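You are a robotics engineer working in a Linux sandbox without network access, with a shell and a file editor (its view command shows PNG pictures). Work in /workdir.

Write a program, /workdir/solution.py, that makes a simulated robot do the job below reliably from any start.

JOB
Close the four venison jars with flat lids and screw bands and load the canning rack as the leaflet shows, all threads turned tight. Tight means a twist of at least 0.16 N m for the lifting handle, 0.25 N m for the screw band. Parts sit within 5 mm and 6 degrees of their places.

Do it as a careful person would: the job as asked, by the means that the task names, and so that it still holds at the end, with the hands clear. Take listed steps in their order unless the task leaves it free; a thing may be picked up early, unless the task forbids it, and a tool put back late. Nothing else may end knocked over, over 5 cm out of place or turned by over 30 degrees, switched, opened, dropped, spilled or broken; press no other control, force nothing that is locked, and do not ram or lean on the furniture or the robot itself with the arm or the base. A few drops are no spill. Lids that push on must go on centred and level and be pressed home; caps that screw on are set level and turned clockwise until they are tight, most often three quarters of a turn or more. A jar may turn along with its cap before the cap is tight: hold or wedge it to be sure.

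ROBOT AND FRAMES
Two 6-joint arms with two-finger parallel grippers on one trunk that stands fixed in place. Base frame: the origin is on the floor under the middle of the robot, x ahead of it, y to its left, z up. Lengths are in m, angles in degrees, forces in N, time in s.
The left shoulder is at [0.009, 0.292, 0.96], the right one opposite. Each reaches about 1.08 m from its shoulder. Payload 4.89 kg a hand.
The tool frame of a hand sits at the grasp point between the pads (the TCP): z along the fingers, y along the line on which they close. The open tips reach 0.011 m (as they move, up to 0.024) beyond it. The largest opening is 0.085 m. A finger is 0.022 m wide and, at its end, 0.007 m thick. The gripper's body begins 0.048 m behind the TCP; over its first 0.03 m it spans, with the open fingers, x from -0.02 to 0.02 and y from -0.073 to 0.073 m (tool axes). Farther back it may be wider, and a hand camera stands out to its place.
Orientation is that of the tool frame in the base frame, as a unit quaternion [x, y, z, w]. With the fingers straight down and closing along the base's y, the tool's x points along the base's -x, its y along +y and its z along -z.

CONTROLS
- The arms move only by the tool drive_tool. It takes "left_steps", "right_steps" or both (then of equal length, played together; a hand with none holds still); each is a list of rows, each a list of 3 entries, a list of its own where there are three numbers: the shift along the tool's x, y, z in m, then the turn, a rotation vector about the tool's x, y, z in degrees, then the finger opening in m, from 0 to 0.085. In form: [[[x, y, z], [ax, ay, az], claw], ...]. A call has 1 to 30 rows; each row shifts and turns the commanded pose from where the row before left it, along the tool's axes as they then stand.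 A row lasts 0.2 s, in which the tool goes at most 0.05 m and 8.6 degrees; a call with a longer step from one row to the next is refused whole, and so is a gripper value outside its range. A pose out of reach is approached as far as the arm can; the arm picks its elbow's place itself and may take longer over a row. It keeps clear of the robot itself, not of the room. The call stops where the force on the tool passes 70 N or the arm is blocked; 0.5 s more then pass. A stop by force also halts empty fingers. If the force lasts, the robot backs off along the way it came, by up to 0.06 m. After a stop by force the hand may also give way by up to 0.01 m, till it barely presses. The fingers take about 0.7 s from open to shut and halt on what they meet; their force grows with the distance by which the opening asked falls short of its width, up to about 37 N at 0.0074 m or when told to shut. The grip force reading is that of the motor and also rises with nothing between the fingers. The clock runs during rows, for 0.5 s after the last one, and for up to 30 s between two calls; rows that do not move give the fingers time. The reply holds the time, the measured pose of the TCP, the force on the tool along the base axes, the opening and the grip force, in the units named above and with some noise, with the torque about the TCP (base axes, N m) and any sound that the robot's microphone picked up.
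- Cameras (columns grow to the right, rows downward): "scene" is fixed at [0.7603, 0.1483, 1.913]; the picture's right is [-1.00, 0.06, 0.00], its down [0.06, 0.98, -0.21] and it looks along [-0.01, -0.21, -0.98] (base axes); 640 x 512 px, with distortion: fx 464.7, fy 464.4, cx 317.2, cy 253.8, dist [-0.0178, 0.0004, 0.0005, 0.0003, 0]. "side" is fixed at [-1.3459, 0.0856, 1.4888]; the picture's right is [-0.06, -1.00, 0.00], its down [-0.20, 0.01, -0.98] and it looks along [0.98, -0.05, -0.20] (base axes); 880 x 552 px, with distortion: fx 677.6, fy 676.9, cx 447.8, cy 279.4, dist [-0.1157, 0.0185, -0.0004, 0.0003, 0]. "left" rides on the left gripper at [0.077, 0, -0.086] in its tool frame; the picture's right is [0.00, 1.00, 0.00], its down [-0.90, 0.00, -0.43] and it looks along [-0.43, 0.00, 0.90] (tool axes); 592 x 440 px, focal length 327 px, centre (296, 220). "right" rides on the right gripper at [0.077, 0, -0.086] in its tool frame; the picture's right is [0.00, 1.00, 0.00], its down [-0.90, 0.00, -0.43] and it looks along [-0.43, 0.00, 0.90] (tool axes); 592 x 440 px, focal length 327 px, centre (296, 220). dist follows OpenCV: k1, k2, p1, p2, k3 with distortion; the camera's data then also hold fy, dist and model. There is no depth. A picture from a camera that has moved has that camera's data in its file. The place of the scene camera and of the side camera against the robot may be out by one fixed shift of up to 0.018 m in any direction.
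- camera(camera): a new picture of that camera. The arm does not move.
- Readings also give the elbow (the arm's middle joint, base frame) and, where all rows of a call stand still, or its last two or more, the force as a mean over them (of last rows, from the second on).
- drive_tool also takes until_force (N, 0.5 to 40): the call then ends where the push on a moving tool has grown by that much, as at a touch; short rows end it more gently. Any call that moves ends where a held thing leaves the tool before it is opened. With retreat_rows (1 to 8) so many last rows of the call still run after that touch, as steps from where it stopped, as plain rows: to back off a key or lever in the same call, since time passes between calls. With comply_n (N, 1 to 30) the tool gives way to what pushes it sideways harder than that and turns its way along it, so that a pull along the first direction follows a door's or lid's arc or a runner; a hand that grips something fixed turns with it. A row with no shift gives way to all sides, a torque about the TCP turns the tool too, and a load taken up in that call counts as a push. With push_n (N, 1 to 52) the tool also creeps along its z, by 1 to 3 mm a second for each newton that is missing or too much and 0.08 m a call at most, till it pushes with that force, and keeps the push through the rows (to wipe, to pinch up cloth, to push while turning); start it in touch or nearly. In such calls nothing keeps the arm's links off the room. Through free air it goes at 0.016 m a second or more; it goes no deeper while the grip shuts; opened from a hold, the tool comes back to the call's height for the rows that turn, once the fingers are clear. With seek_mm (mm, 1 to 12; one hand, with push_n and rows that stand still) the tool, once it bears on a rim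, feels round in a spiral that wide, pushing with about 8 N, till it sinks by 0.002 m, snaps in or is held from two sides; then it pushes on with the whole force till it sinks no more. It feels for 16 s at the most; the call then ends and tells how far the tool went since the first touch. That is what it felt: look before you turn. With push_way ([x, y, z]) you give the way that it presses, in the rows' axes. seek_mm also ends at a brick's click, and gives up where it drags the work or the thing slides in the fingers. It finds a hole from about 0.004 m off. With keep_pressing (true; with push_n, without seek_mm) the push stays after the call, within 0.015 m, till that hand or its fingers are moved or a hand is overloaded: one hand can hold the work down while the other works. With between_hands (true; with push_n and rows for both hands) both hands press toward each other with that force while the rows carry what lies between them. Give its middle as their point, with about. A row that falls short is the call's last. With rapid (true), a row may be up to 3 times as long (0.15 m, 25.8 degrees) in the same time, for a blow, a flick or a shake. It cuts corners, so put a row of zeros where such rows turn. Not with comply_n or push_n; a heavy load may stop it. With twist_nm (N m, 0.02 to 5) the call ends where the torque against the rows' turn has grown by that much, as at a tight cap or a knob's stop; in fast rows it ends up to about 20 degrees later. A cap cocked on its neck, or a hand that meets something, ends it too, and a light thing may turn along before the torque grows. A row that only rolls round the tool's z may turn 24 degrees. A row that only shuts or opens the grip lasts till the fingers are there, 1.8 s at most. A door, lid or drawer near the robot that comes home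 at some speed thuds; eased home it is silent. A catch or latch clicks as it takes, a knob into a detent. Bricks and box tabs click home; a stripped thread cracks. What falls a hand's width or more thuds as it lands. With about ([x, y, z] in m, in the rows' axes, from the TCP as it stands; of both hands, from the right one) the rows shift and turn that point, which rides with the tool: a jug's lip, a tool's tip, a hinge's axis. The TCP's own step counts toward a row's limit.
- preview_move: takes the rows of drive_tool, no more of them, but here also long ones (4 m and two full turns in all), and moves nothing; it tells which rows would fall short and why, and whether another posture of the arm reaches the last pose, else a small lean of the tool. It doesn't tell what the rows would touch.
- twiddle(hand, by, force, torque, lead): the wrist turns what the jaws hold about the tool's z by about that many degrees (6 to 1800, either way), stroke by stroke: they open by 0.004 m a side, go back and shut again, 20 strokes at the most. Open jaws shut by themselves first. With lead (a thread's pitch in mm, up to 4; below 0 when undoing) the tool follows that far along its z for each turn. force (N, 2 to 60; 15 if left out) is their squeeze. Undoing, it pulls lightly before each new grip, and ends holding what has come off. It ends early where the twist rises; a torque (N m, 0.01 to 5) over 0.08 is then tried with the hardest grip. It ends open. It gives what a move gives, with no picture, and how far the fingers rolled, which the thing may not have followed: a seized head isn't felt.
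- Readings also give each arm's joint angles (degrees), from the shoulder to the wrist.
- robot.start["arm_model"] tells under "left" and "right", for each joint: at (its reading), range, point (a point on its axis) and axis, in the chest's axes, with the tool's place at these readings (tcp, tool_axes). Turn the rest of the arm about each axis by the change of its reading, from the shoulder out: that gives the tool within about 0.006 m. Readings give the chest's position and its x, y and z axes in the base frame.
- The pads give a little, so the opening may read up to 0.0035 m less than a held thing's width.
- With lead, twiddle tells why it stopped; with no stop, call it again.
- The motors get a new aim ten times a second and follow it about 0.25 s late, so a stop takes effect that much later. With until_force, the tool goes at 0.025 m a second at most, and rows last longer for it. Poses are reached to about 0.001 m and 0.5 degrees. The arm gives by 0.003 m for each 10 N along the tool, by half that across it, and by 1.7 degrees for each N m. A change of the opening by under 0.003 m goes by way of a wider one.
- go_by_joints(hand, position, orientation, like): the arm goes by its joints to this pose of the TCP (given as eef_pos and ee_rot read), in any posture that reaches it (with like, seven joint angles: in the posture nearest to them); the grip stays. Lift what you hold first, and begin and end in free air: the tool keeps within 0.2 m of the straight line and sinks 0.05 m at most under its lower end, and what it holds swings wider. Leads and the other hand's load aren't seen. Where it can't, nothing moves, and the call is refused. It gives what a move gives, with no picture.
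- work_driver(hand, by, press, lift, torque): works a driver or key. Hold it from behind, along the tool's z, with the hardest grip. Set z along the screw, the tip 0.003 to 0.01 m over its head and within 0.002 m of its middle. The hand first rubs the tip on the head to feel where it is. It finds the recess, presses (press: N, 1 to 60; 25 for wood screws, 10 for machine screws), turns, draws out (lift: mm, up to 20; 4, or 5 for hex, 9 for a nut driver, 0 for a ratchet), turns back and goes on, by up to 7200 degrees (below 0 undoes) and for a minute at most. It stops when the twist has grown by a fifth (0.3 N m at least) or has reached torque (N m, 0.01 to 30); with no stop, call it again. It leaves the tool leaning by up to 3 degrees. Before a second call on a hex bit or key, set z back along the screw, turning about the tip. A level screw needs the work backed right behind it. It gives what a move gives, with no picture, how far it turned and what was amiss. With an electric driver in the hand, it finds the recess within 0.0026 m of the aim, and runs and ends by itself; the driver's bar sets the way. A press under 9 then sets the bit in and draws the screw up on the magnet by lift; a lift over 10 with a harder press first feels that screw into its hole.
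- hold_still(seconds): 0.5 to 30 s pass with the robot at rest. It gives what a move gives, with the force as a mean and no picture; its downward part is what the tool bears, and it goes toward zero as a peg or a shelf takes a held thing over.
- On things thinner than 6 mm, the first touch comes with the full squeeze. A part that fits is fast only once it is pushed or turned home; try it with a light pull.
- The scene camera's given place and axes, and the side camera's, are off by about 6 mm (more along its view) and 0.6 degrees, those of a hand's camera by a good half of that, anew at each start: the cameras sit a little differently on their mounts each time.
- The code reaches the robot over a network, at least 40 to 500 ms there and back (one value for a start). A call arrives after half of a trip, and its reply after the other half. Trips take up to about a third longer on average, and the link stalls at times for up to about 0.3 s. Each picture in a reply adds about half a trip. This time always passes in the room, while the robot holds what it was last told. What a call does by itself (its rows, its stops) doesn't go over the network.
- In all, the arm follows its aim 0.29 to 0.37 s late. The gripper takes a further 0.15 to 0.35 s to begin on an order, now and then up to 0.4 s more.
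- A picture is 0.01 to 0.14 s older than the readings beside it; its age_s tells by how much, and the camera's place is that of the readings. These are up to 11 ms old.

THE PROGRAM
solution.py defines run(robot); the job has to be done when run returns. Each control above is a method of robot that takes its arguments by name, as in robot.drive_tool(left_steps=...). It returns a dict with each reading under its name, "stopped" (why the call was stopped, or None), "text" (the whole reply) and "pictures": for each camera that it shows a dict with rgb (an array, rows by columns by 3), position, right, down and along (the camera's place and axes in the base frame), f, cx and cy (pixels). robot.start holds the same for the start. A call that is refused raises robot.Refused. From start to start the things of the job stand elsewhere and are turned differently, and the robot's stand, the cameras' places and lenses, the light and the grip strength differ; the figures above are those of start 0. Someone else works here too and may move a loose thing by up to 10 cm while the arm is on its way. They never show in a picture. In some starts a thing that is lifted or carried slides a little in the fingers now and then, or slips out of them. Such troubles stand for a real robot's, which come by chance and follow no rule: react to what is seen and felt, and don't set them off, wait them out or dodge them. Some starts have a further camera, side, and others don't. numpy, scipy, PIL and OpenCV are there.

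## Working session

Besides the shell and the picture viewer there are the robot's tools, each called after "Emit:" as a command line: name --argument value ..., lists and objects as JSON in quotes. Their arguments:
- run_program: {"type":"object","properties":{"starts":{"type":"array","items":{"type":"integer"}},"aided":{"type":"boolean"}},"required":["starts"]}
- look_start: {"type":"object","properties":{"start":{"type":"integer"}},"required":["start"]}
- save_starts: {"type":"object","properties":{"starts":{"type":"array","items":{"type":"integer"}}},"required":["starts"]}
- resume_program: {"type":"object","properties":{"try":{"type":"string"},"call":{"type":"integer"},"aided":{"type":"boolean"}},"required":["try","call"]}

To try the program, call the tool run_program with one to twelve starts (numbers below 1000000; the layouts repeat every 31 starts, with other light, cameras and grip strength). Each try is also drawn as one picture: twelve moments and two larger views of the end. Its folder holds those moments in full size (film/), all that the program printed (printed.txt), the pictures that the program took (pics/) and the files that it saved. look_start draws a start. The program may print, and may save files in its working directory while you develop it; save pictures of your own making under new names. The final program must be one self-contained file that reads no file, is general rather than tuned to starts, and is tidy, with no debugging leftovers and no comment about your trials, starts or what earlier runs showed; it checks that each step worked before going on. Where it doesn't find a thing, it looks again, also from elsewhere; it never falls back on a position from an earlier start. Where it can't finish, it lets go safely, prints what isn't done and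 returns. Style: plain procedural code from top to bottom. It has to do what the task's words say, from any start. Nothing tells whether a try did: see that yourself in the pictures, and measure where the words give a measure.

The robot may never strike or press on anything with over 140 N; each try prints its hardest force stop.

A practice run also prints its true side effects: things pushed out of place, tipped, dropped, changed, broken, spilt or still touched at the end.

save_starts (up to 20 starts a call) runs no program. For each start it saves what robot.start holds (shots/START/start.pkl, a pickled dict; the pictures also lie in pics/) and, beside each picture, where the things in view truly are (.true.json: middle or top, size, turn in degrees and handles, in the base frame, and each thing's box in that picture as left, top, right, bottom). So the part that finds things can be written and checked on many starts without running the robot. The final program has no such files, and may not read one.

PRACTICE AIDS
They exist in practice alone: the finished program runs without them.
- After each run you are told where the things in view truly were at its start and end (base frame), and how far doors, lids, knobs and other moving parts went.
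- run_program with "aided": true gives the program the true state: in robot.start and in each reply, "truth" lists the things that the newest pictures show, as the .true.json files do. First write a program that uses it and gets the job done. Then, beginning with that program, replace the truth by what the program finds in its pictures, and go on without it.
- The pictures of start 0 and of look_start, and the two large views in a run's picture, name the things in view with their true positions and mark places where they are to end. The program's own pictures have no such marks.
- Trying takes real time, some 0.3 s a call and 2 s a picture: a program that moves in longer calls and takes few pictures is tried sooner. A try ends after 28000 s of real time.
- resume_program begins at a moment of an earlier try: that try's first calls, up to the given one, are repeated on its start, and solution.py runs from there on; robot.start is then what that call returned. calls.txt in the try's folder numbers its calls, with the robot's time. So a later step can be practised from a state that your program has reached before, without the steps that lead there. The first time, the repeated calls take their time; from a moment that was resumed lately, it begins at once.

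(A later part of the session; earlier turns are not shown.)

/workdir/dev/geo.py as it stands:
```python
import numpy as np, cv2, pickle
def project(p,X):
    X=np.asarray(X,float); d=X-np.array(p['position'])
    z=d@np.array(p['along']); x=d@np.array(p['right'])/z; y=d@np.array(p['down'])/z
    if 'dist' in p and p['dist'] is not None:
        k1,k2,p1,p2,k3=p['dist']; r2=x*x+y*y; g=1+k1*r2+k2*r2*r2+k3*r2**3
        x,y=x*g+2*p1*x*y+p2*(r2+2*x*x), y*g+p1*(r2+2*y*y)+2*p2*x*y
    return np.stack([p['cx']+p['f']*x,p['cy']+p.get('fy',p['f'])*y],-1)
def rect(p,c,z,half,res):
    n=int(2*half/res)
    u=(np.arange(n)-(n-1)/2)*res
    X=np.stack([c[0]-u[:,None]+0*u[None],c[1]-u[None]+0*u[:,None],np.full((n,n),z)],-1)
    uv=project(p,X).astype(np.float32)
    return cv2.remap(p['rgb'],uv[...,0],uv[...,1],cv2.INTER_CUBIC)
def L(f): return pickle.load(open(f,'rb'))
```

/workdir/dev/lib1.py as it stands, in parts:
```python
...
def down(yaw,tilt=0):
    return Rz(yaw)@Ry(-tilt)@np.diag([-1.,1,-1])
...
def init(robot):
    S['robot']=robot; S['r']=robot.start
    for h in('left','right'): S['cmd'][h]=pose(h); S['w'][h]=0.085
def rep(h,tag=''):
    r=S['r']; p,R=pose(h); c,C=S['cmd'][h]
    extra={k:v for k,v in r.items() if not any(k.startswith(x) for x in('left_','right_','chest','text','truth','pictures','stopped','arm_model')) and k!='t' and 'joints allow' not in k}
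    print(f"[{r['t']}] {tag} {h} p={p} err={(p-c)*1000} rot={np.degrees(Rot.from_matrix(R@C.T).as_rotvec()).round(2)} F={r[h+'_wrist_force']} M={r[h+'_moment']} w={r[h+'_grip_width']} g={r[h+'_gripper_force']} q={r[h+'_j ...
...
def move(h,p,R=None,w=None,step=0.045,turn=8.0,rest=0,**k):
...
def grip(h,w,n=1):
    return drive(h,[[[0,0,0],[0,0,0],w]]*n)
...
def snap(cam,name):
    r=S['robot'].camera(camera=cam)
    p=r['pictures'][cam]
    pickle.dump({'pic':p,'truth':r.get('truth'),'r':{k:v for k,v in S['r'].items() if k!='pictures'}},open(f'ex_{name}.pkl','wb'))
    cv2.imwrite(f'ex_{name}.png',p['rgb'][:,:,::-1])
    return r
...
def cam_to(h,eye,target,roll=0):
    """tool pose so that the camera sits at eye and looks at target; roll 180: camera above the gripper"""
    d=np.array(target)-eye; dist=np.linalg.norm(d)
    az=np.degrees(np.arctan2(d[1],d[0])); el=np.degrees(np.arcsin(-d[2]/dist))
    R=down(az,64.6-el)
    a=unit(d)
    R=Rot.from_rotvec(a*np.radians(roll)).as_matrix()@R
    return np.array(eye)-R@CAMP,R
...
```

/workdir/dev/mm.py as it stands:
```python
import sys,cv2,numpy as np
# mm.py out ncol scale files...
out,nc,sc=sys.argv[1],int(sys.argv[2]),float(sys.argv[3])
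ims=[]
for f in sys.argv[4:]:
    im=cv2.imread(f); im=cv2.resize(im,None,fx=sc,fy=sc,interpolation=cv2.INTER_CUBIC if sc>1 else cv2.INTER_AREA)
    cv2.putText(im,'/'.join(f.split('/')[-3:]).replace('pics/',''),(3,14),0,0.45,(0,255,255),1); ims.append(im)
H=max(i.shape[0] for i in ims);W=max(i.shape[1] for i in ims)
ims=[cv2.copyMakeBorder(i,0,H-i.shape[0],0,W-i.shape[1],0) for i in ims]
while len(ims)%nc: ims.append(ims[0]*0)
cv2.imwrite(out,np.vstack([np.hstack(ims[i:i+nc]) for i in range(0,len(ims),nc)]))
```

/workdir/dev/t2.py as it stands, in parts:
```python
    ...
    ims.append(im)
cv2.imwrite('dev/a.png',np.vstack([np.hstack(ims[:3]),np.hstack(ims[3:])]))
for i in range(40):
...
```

```bash
cd /workdir; D=runs/010_start0; cut -c1-170 $D/printed.txt
```

```text
[241.0] open right p=[ 0.6574 -0.073   1.0137] err=[0. 0. 0.] rot=[0. 0. 0.] F=[-1.0, 0.4, -0.2] M=[0.03, 0.0, 0.03] w=0.0731 g=0.1 q=[19.0, 27.3, 0.0, 74.7, 101.8, 90.2,
[245.6] back right p=[ 0.6561 -0.0727  1.0157] err=[-0.9  0.3 -3.8] rot=[ 0.29 -0.22  0.01] F=[-0.3, 0.1, -0.1] M=[-0.02, 0.0, 0.0] w=0.0731 g=0.1 q=[19.0, 27.0, 0.0, 74.
[246.9] shut right p=[ 0.6562 -0.0727  1.0167] err=[-0.8  0.3 -2.8] rot=[ 0.28 -0.33  0.01] F=[0.5, 0.5, 1.6] M=[-0.01, -0.03, 0.0] w=0.062 g=36.9 q=[19.0, 27.0, 0.0, 74.
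[249.7] press right p=[ 0.6563 -0.0727  1.0166] err=[-0.7  0.3 -2.9] rot=[ 0.27 -0.44  0.01] F=[-1.3, -1.2, 16.8] M=[-0.05, 0.04, 0.02] w=0.062 g=37.2 q=[19.0, 26.9, 0.0,
[251.9] turn right p=[ 0.657  -0.072   1.0164] err=[ 0.   1.  -3.1] rot=[ 0.35 -0.46  0.15] F=[1.3, 1.7, 15.7] M=[0.14, -0.01, 0.07] w=0.062 g=36.5 q=[19.1, 27.0, 0.0, 74
([0.658, -0.073, 1.008], -22.0, 0, [1.0, 1.016]) ([0.658, -0.073, 0.966], -63.0, 0, [0.92, 1.012]) ([0.657, -0.008, 0.938], -45.0, 0, [0.914, 0.963])
[254.3] turn right p=[ 0.6569 -0.072   1.0163] err=[-0.1  1.  -3.2] rot=[ 0.32 -0.47  0.49] F=[2.0, 1.3, 15.1] M=[-0.03, -0.04, 0.06] w=0.0618 g=36.4 q=[19.1, 27.0, 0.0, 
([0.658, -0.073, 1.008], -36.0, 0, [1.0, 1.016]) ([0.658, -0.073, 0.966], -78.0, 0, [0.92, 1.012]) ([0.657, -0.008, 0.938], -45.0, 0, [0.914, 0.963])
[256.6] turn right p=[ 0.6566 -0.0722  1.0161] err=[-0.4  0.8 -3.4] rot=[ 0.38 -0.78  0.34] F=[-0.3, -0.8, 12.9] M=[-0.01, -0.08, 0.04] w=0.0618 g=36.5 q=[19.1, 26.9, 0.0
([0.657, -0.073, 1.008], -51.0, 0, [1.0, 1.016]) ([0.657, -0.073, 0.966], -93.0, 0, [0.92, 1.012]) ([0.657, -0.008, 0.938], -45.0, 0, [0.914, 0.963])
[259.5] press right p=[ 0.6567 -0.0721  1.0052] err=[ -0.3   0.9 -14.3] rot=[ 0.33 -0.63 -0.17] F=[0.2, -0.3, 18.8] M=[-0.04, 0.04, -0.09] w=0.0618 g=36.8 q=[19.1, 27.3, 
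[261.7] turn right p=[ 0.6571 -0.0721  1.0006] err=[  0.1   0.9 -18.9] rot=[ 0.28 -0.63  0.47] F=[1.4, -1.1, 25.9] M=[-0.08, 0.02, 0.11] w=0.0608 g=36.9 q=[19.1, 27.6, 0.
([0.658, -0.073, 1.008], -60.0, 0, [1.0, 1.016]) ([0.658, -0.073, 0.966], -102.0, 0, [0.92, 1.012]) ([0.657, -0.008, 0.938], -45.0, 0, [0.914, 0.963])
[264.0] turn right p=[ 0.657  -0.0723  1.0004] err=[  0.    0.7 -19.1] rot=[ 0.39 -0.62  0.62] F=[0.7, 0.7, 25.7] M=[-0.11, 0.07, 0.12] w=0.0608 g=36.5 q=[19.0, 27.5, 0.0
([0.657, -0.074, 1.008], -75.0, 0, [1.0, 1.016]) ([0.657, -0.074, 0.966], -116.0, 0, [0.92, 1.012]) ([0.657, -0.008, 0.938], -45.0, 0, [0.914, 0.963])
[266.4] turn right p=[ 0.6568 -0.0723  1.0003] err=[ -0.2   0.7 -19.2] rot=[ 0.17 -0.61  0.29] F=[0.0, -1.8, 25.7] M=[-0.12, 0.07, 0.18] w=0.0608 g=37.0 q=[19.1, 27.6, 0.
([0.657, -0.074, 1.008], -90.0, 0, [1.0, 1.016]) ([0.657, -0.074, 0.966], -131.0, 0, [0.92, 1.012]) ([0.657, -0.008, 0.938], -45.0, 0, [0.914, 0.963])
[269.3] press right p=[ 0.657  -0.0722  0.9856] err=[  0.    0.8 -33.9] rot=[ 0.35 -0.47 -0.03] F=[-0.7, -1.3, 33.3] M=[-0.06, 0.2, 0.03] w=0.06 g=36.6 q=[19.0, 28.1, 0.0
[272.3] turn right p=[ 0.6575 -0.072   0.9854] err=[  0.5   1.  -34.1] rot=[ 0.28 -0.63  0.46] F=[0.2, -2.5, 35.1] M=[-0.19, 0.22, 0.21] w=0.06 g=36.8 q=[19.0, 28.2, 0.0,
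([0.657, -0.073, 1.008], -104.0, 0, [1.0, 1.016]) ([0.657, -0.073, 0.966], -144.0, 0, [0.92, 1.012]) ([0.657, -0.008, 0.938], -45.0, 0, [0.914, 0.963])
[274.6] turn right p=[ 0.6577 -0.0723  0.9854] err=[  0.7   0.7 -34.1] rot=[ 0.33 -0.57  0.53] F=[-0.5, -0.5, 34.8] M=[-0.15, 0.21, 0.21] w=0.06 g=36.6 q=[19.0, 28.2, 0.0
([0.657, -0.073, 1.008], -118.0, 0, [1.0, 1.016]) ([0.657, -0.073, 0.966], -159.0, 0, [0.92, 1.012]) ([0.657, -0.008, 0.938], -45.0, 0, [0.914, 0.963])
[276.9] turn right p=[ 0.6576 -0.0722  0.9853] err=[  0.6   0.8 -34.2] rot=[ 0.21 -0.72  0.64] F=[0.3, -2.1, 35.2] M=[-0.15, 0.24, 0.19] w=0.06 g=37.0 q=[19.1, 28.1, 0.0,
([0.656, -0.073, 1.008], -133.0, 0, [1.0, 1.016]) ([0.657, -0.073, 0.966], -174.0, 0, [0.92, 1.012]) ([0.657, -0.008, 0.938], -45.0, 0, [0.914, 0.963])
[279.8] press right p=[ 0.6576 -0.0721  0.9851] err=[  0.6   0.9 -34.4] rot=[ 0.42 -1.02  0.28] F=[-0.3, -0.2, 44.2] M=[-0.14, 0.26, 0.07] w=0.0603 g=36.9 q=[19.0, 28.1, 
[282.8] turn right p=[ 0.6579 -0.072   0.9849] err=[  0.9   1.  -34.6] rot=[ 0.41 -0.89  0.73] F=[-1.1, -0.1, 46.4] M=[-0.21, 0.12, 0.23] w=0.0603 g=36.8 q=[19.0, 28.1, 0
([0.657, -0.073, 1.008], -148.0, 0, [1.0, 1.016]) ([0.657, -0.072, 0.966], 171.0, 0, [0.92, 1.012]) ([0.657, -0.008, 0.938], -45.0, 0, [0.914, 0.963])
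[285.1] turn right p=[ 0.6584 -0.0719  0.9849] err=[  1.4   1.1 -34.6] rot=[ 0.33 -1.02  0.61] F=[1.5, -0.1, 46.9] M=[-0.24, 0.14, 0.19] w=0.0603 g=37.3 q=[19.0, 28.2, 0.
([0.657, -0.072, 1.008], -163.0, 0, [1.0, 1.016]) ([0.657, -0.072, 0.966], 156.0, 0, [0.92, 1.012]) ([0.657, -0.008, 0.938], -45.0, 0, [0.914, 0.963])
[287.4] turn right p=[ 0.6584 -0.072   0.9848] err=[  1.4   1.  -34.7] rot=[ 0.23 -0.9   0.59] F=[-1.7, -0.7, 44.3] M=[-0.25, 0.15, 0.27] w=0.0603 g=36.5 q=[19.1, 28.2, 0
([0.657, -0.072, 1.008], -178.0, 0, [1.0, 1.016]) ([0.657, -0.072, 0.966], 141.0, 0, [0.92, 1.012]) ([0.657, -0.008, 0.938], -45.0, 0, [0.914, 0.963])
[290.4] press right p=[ 0.6584 -0.0719  0.9847] err=[  1.4   1.1 -34.8] rot=[ 0.23 -0.9   0.24] F=[-1.5, -0.9, 52.2] M=[-0.24, 0.22, 0.07] w=0.0603 g=36.8 q=[19.0, 28.2, 
[293.3] turn right p=[ 0.6584 -0.0717  0.9847] err=[  1.4   1.3 -34.8] rot=[ 0.14 -0.88  0.87] F=[0.7, -3.1, 52.4] M=[-0.23, 0.24, 0.3] w=0.0603 g=36.0 q=[19.1, 28.3, 0.0
([0.657, -0.072, 1.008], 167.0, 0, [1.0, 1.016]) ([0.657, -0.072, 0.966], 127.0, 0, [0.92, 1.012]) ([0.657, -0.008, 0.938], -45.0, 0, [0.914, 0.963])
[295.7] turn right p=[ 0.6584 -0.0721  0.9846] err=[  1.4   0.9 -34.9] rot=[ 0.06 -0.86  0.85] F=[3.0, -2.2, 52.8] M=[-0.24, 0.46, 0.22] w=0.0603 g=36.4 q=[19.1, 28.3, 0.
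([0.658, -0.072, 1.008], 152.0, 0, [1.0, 1.016]) ([0.658, -0.072, 0.966], 112.0, 0, [0.92, 1.012]) ([0.657, -0.008, 0.938], -45.0, 0, [0.914, 0.963])
[298.0] turn right p=[ 0.6583 -0.0721  0.9846] err=[  1.3   0.9 -34.9] rot=[ 0.03 -0.72  0.7 ] F=[-1.2, -2.7, 52.2] M=[-0.2, 0.49, 0.29] w=0.0609 g=36.9 q=[19.1, 28.4, 0.
([0.658, -0.072, 1.008], 137.0, 0, [1.0, 1.016]) ([0.658, -0.072, 0.966], 97.0, 0, [0.92, 1.012]) ([0.657, -0.008, 0.938], -45.0, 0, [0.914, 0.963])
```

```bash
cd /workdir; cat dev/lib1.py > solution.py; cat >> solution.py <<'E'
def run(robot):
    init(robot)
    h='right'
    c=np.array([0.62,-0.15,1.17])
    move(h,c,down(-50),rest=2)
    p,R=cam_to('left',np.array([0.45,0.05,1.27]),c+[0,0,0.12])
    move('left',p,R,rest=2); rep('left')
    snap('left','g0')
    grip(h,0.06); snap('left','g1')
    grip(h,0.0); snap('left','g2')
    move(h,c,down(40),w=0.085,rest=2); snap('left','g3')
    move(h,c,down(130),w=0.085,rest=2); snap('left','g4')
    p,R=cam_to('left',np.array([0.40,0.22,1.4]),c+[-0.1,-0.05,0.22])
    move('left',p,R,rest=2); rep('left')
    snap('left','g5'); snap('scene','g6'); snap('side','g7')
E
```

```text
(no output)
```

Emit:
run_program --starts '[0]'

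```text
start 0: the program ran to its end; ended at 20 s after 15 calls; force stops 0; side effects: none; picture: runs/011_start0/film.png
truly, at the start (base frame, m): canning rack middle [0.657, -0.008, 0.938], turned -45.0 degrees; venison jar middle [0.461, 0.066, 0.96], turned -23.0 degrees; flat lid middle [0.928, -0.121, 0.932], turned -46.0 degrees; venison jar middle [0.559, 0.138, 0.96], turned 38.0 degrees; flat lid middle [0.987, -0.184, 0.932], turned -46.0 degrees; venison jar middle [0.477, 0.196, 0.96], turned 92.0 degrees; flat lid middle [0.864, -0.182, 0.932], turned -46.0 degrees; venison jar middle [0.647, 0.333, 0.96], turned 147.0 degrees; flat lid middle [0.924, -0.244, 0.932], turned -46.0 degrees; lifting handle middle [0.716, 0.136, 0.923], turned 43.0 degrees; screw band middle [0.728, -0.192, 0.922], turned -57.0 degrees; screw band middle [0.797, -0.249, 0.922], turned 132.0 degrees; screw band middle [0.847, -0.35, 0.922], turned -29.0 degrees; screw band middle [0.793, -0.108, 0.922], turned -28.0 degrees
truly, at the end (base frame, m): canning rack middle [0.657, -0.008, 0.938], turned -45.0 degrees; venison jar middle [0.461, 0.066, 0.96], turned -23.0 degrees; flat lid middle [0.928, -0.121, 0.932], turned -46.0 degrees; venison jar middle [0.559, 0.138, 0.96], turned 38.0 degrees; flat lid middle [0.987, -0.184, 0.932], turned -46.0 degrees; venison jar middle [0.477, 0.196, 0.96], turned 92.0 degrees; flat lid middle [0.864, -0.182, 0.932], turned -46.0 degrees; venison jar middle [0.647, 0.333, 0.96], turned 147.0 degrees; flat lid middle [0.924, -0.244, 0.932], turned -46.0 degrees; lifting handle middle [0.716, 0.136, 0.923], turned 43.0 degrees; screw band middle [0.728, -0.192, 0.922], turned -57.0 degrees; screw band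 middle [0.797, -0.249, 0.922], turned 132.0 degrees; screw band middle [0.847, -0.35, 0.922], turned -29.0 degrees; screw band middle [0.793, -0.108, 0.922], turned -28.0 degrees; ribbed draining board middle [0.926, -0.183, 0.922], turned -46.0 degrees
[6.0]  left p=[ 0.5206 -0.0313  1.3097] err=[ 0.7104  0.9231 -1.2854] rot=[-0.01 -0.06  0.33] F=[-0.3, 0.6, -0.8] M=[0.02, 0.01, 0.01] w=0.0852 g=0.1 q=[23.2, -3.3, 0.0, 105.0, 168.5, 65.7, -10.0] stop=None {}
[19.4]  left p=[0.431  0.1104 1.4293] err=[ 0.3869 -2.454  -0.8259] rot=[0.06 0.16 0.1 ] F=[0.0, -0.5, -0.1] M=[0.0, 0.02, 0.0] w=0.0852 g=0.0 q=[-6.0, -21.7, 0.0, 89.0, 86.0, 28.4, -68.8] stop=None {}
```

```bash
cd /workdir; cat > dev/t3.py <<'E'
import sys; sys.path.insert(0,'dev')
from geo import *
from scipy.spatial.transform import Rotation as Rot
ims=[]
for n,ax in (('g0',1),('g1',1),('g3',0),('g4',1)):
    d=L(f'runs/011_start0/ex_{n}.pkl'); p=d['pic']; r=d['r']
    t=np.array(r['right_eef_pos']); R=Rot.from_quat(r['right_ee_rot']).as_matrix()
    res=0.0005
    u=np.arange(-0.12,0.12,res); v=np.arange(-0.32,0.04,res)
    X=t+u[None,:,None]*R[:,ax]+v[:,None,None]*R[:,2]
    uv=project(p,X).astype(np.float32)
    im=cv2.remap(p['rgb'],uv[...,0],uv[...,1],cv2.INTER_CUBIC)[:,:,::-1].copy()
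    im=(255*(im/255.)**0.6).astype(np.uint8)
    for a in np.arange(-0.12,0.12,0.02):
        c=int((a+0.12)/res); cv2.line(im,(c,0),(c,999),(255,0,0),1); cv2.putText(im,'%d'%round(a*1000),(c,12),0,0.35,(0,0,255))
    for a in np.arange(-0.32,0.04,0.02):
        c=int((a+0.32)/res); cv2.line(im,(0,c),(999,c),(255,0,0),1); cv2.putText(im,'%d'%round(a*1000),(0,c),0,0.35,(0,0,255))
    ims.append(im)
cv2.imwrite('dev/a.png',np.hstack(ims))
E
python3 dev/t3.py; D=runs/011_start0; python3 dev/mm.py dev/b.png 3 1 $D/ex_g5.png $D/ex_g6.png $D/ex_g7.png
```

```text
(no output)
```

View /workdir/dev/a.png

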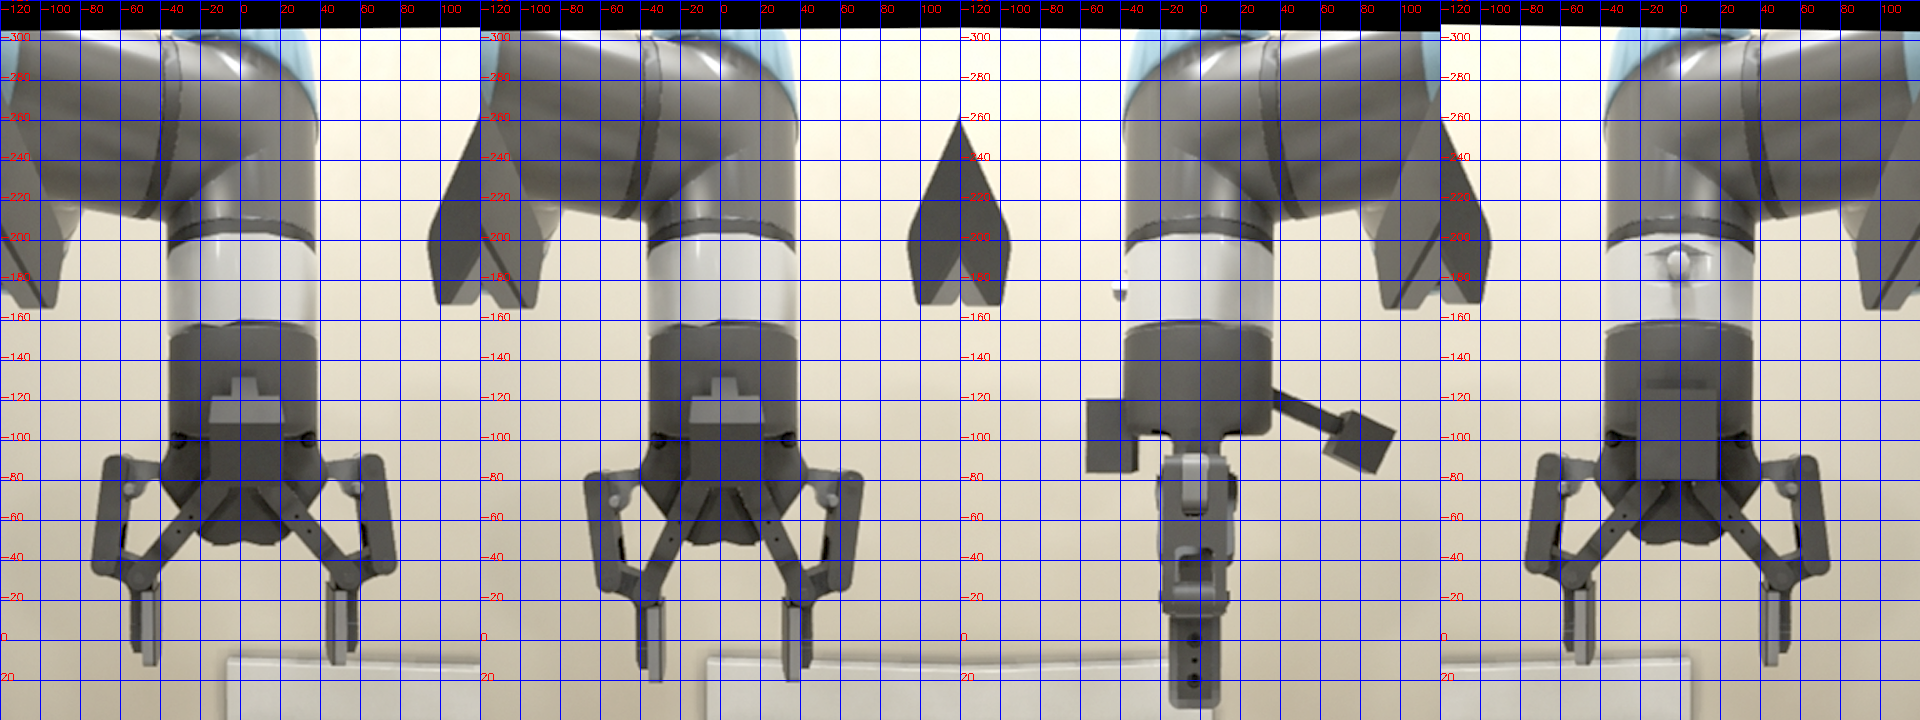

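View /workdir/dev/b.png

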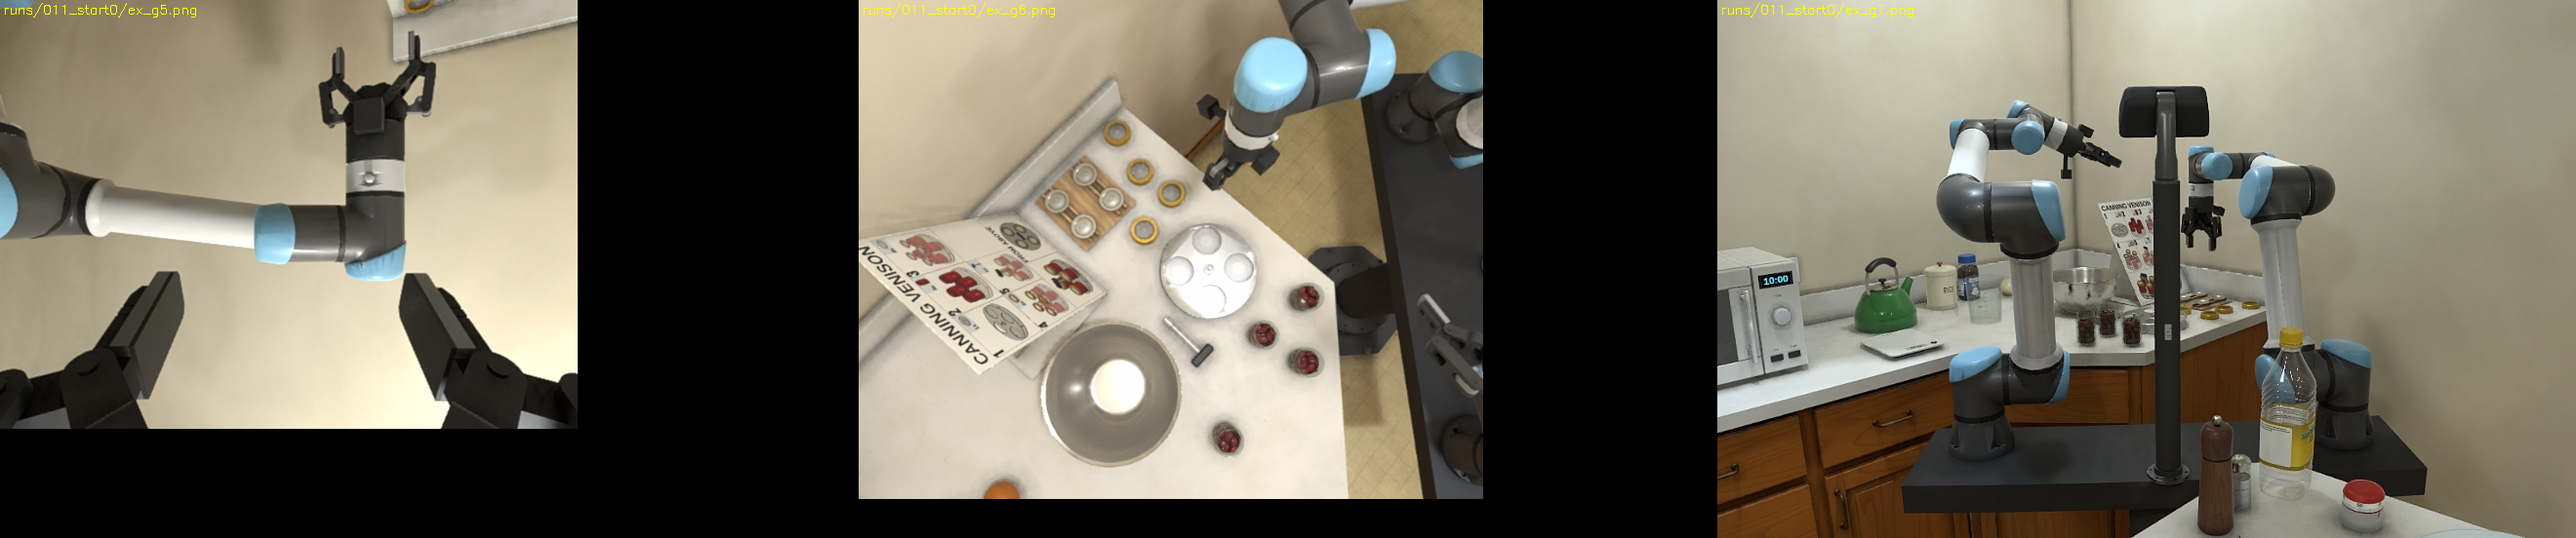

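```bash
cd /workdir; cat > dev/kin.py <<'E'
import numpy as np, pickle, json
from scipy.spatial.transform import Rotation as Rot
np.set_printoptions(precision=3,suppress=True,linewidth=200)
st=pickle.load(open('/workdir/shots/0/start.pkl','rb'))
AM=st['arm_model']; CH=np.array(st['chest position'])
J=[0,1,3,4,5,6]
def rot(a,t):
    K=np.array([[0,-a[2],a[1]],[a[2],0,-a[0]],[-a[1],a[0],0]]); return np.eye(3)+np.sin(t)*K+(1-np.cos(t))*K@K
def Rz(a): return rot([0,0,1],np.radians(a))
def Ry(a): return rot([0,1,0],np.radians(a))
def down(yaw,tilt=0,flip=0): return Rz(yaw)@Ry(-tilt)@np.diag([-1.,1,-1])@Rz(flip)
def fk(h,q):
    m=AM[h]; R=np.eye(3); t=CH.copy(); P=[];A=[]
    for i,j in enumerate(J):
        a=np.array(m['axis'][j]); a=a/np.linalg.norm(a); p=np.array(m['point'][j])
        P.append(R@p+t); A.append(R@a)
        Q=rot(a,np.radians(q[i]-m['at'][j])); t=t+R@(p-Q@p); R=R@Q
    return R@np.array(m['tcp'])+t, R@np.array(m['tool_axes']).T, np.array(P), np.array(A)
def ik(h,p,R,q=None):
    m=AM[h]; q=np.array([m['at'][j] for j in J] if q is None else q,float)
    for it in range(60):
        t,T,P,A=fk(h,q)
        e=np.r_[p-t,0.3*Rot.from_matrix(R@T.T).as_rotvec()]
        if np.linalg.norm(e)<2e-4: return q
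        Jm=np.vstack([np.cross(A,t-P).T,0.3*A.T])
        d=np.degrees(np.linalg.solve(Jm.T@Jm+1e-4*np.eye(6),Jm.T@e))
        q=q+d*min(1,20/np.abs(d).max()); q[2]=max(q[2],2)
    return None
def layouts():
    out=[]
    for i in range(31):
        T={}
        for c in ['scene','left','right','side']:
            for t in json.load(open(f'/workdir/shots/{i}/pics/000_{c}.true.json'))['things']: T[(t['name'],tuple(t['centre']))]=t
        d={}
        for t in T.values(): d.setdefault(t['name'].split()[-1],[]).append(np.r_[t['centre'],t['yaw']])
        out.append(d)
    return out
E
cat > dev/t4.py <<'E'
import sys; sys.path.insert(0,'dev')
from kin import *
Ls=layouts()
for i,d in enumerate(Ls):
    r=d['rack'][0]; az0=r[3]+45
    s=f'{i} {r} '
    for al in (35,40,45):
      for de in (30,35,40):
        j=r[:3]+0.065*np.array([np.cos(np.radians(az0)),np.sin(np.radians(az0)),0]); j[2]=0.963
        R=down(az0-de+180,90-al); p=j-0.008*R[:,2]
        q=None
        for k in np.linspace(0.2,1,5):
            q=ik('right',p-[0.1*(1-k),0,0],down((az0-de+180)*k,(90-al)*k),q)
            if q is None: break
        s+=' %4s'%('-' if q is None else int(q[2]))
      s+=' |'
    print(s,q)
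E
python3 dev/t4.py
```

```text
0 [  0.657  -0.008   0.938 -45.   ]     -    -   15 |    -    -   23 |    -   18   29 | [  11.447   58.918   29.15    56.136   56.429 -138.416]
1 [  0.586  -0.008   0.938 -45.   ]    34   42   48 |   39   45   51 |   44   49   54 | [  12.491   45.272   54.623   68.58    55.871 -137.329]
2 [  0.585  -0.016   0.938 -42.   ]    31   38   45 |   36   43   49 |   41   47   52 | [  12.607   46.348   52.345   65.771   57.404 -140.254]
3 [  0.686   0.023   0.938 -45.   ]     -    -    - |    -    -    - |    -    -    - | None
4 [  0.667   0.      0.938 -43.   ]     -    -    - |    -    -    - |    -    -   15 | [  12.249   65.689   15.706   48.799   57.068 -139.627]
5 [  0.564  -0.016   0.938 -44.   ]    42   48   54 |   46   52   57 |   50   55   60 | [  12.488   42.104   60.078   70.293   56.397 -138.359]
6 [  0.679   0.023   0.938 -43.   ]     -    -    - |    -    -    - |    -    -    - | None
7 [  0.643   0.047   0.938 -41.   ]     -    -    - |    -    -    - |    -    -   14 | [  16.081   66.317   14.675   49.422   56.094 -137.766]
8 [  0.577   0.055   0.938 -41.   ]    16   28   38 |   24   34   41 |   31   38   44 | [  17.936   50.708   44.953   65.173   55.14  -135.844]
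9 [  0.622   0.098   0.938 -45.   ]     -    -   14 |    -    -   21 |    -   11   26 | [  18.997   61.045   26.068   59.865   52.692 -130.354]
10 [  0.633   0.107   0.938 -44.   ]     -    -    - |    -    -    - |    -    -   11 | [  19.498   68.528   11.119   52.072   52.919 -130.906]
11 [  0.644   0.052   0.938 -38.   ]     -    -    - |    -    -    - |    -    -    - | None
12 [  0.657  -0.008   0.938 -45.   ]     -    -   15 |    -    -   23 |    -   18   29 | [  11.447   58.918   29.15    56.136   56.429 -138.416]
13 [  0.646   0.06    0.938 -41.   ]     -    -    - |    -    -    - |    -    -    - | None
14 [  0.609   0.156   0.938 -46.   ]     -    -    - |    -    -   13 |    -    -   19 | [  22.75    65.011   19.037   60.189   50.642 -124.89 ]
15 [  0.612   0.017   0.938 -48.   ]    23   33   42 |   29   38   45 |   35   41   48 | [  13.213   49.14    48.151   68.238   53.999 -133.397]
16 [  0.64    0.056   0.938 -42.   ]     -    -    - |    -    -    5 |    -    -   17 | [  16.515   64.905   17.678   51.846   55.354 -136.283]
17 [  0.616  -0.046   0.938 -48.   ]    31   39   46 |   37   43   49 |   42   47   52 | [   8.663   46.24    52.788   67.234   56.306 -138.184]
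18 [  0.622  -0.043   0.938 -45.   ]    21   31   39 |   29   36   43 |   35   41   47 | [   9.481   49.19    47.19    63.387   57.474 -140.382]
19 [  0.636   0.033   0.938 -44.   ]     -    -   18 |    -    8   25 |    -   20   30 | [  14.698   58.345   30.538   58.256   55.26  -136.091]
20 [  0.567   0.115   0.938 -49.   ]    28   38   46 |   33   41   48 |   37   44   50 | [  20.708   48.607   50.493   75.964   50.261 -123.752]
21 [  0.622   0.098   0.938 -45.   ]     -    -   14 |    -    -   21 |    -   11   26 | [  18.997   61.045   26.068   59.865   52.692 -130.354]
22 [  0.571   0.121   0.938 -46.   ]    14   29   39 |   22   33   41 |   28   36   43 | [  21.517   51.931   43.989   71.145   51.15  -126.339]
23 [  0.526   0.009   0.938 -46.   ]    54   59   64 |   57   62   66 |   60   64   68 | [  14.612   37.342   68.798   76.706   54.292 -134.045]
24 [  0.655   0.06    0.938 -44.   ]     -    -    - |    -    -    - |    -    -    8 | [  16.105   69.49     8.661   48.382   54.551 -134.603]
25 [  0.622   0.098   0.938 -45.   ]     -    -   14 |    -    -   21 |    -   11   26 | [  18.997   61.045   26.068   59.865   52.692 -130.354]
26 [  0.655   0.05    0.938 -45.   ]     -    -    - |    -    -    6 |    -    -   17 | [  15.279   65.067   17.593   52.995   54.466 -134.42 ]
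27 [  0.622   0.099   0.938 -45.   ]     -    -   13 |    -    -   20 |    -   10   25 | [  19.06    61.177   25.819   59.793   52.663 -130.283]
28 [  0.574   0.129   0.938 -49.   ]    21   33   42 |   26   36   44 |   31   39   46 | [  21.459   50.937   46.351   74.731   49.969 -122.85 ]
29 [  0.657  -0.008   0.938 -45.   ]     -    -   15 |    -    -   23 |    -   18   29 | [  11.447   58.918   29.15    56.136   56.429 -138.416]
30 [  0.657   0.063   0.938 -45.   ]     -    -    - |    -    -    - |    -    -   10 | [  16.071   68.675   10.461   49.981   54.072 -133.562]
```

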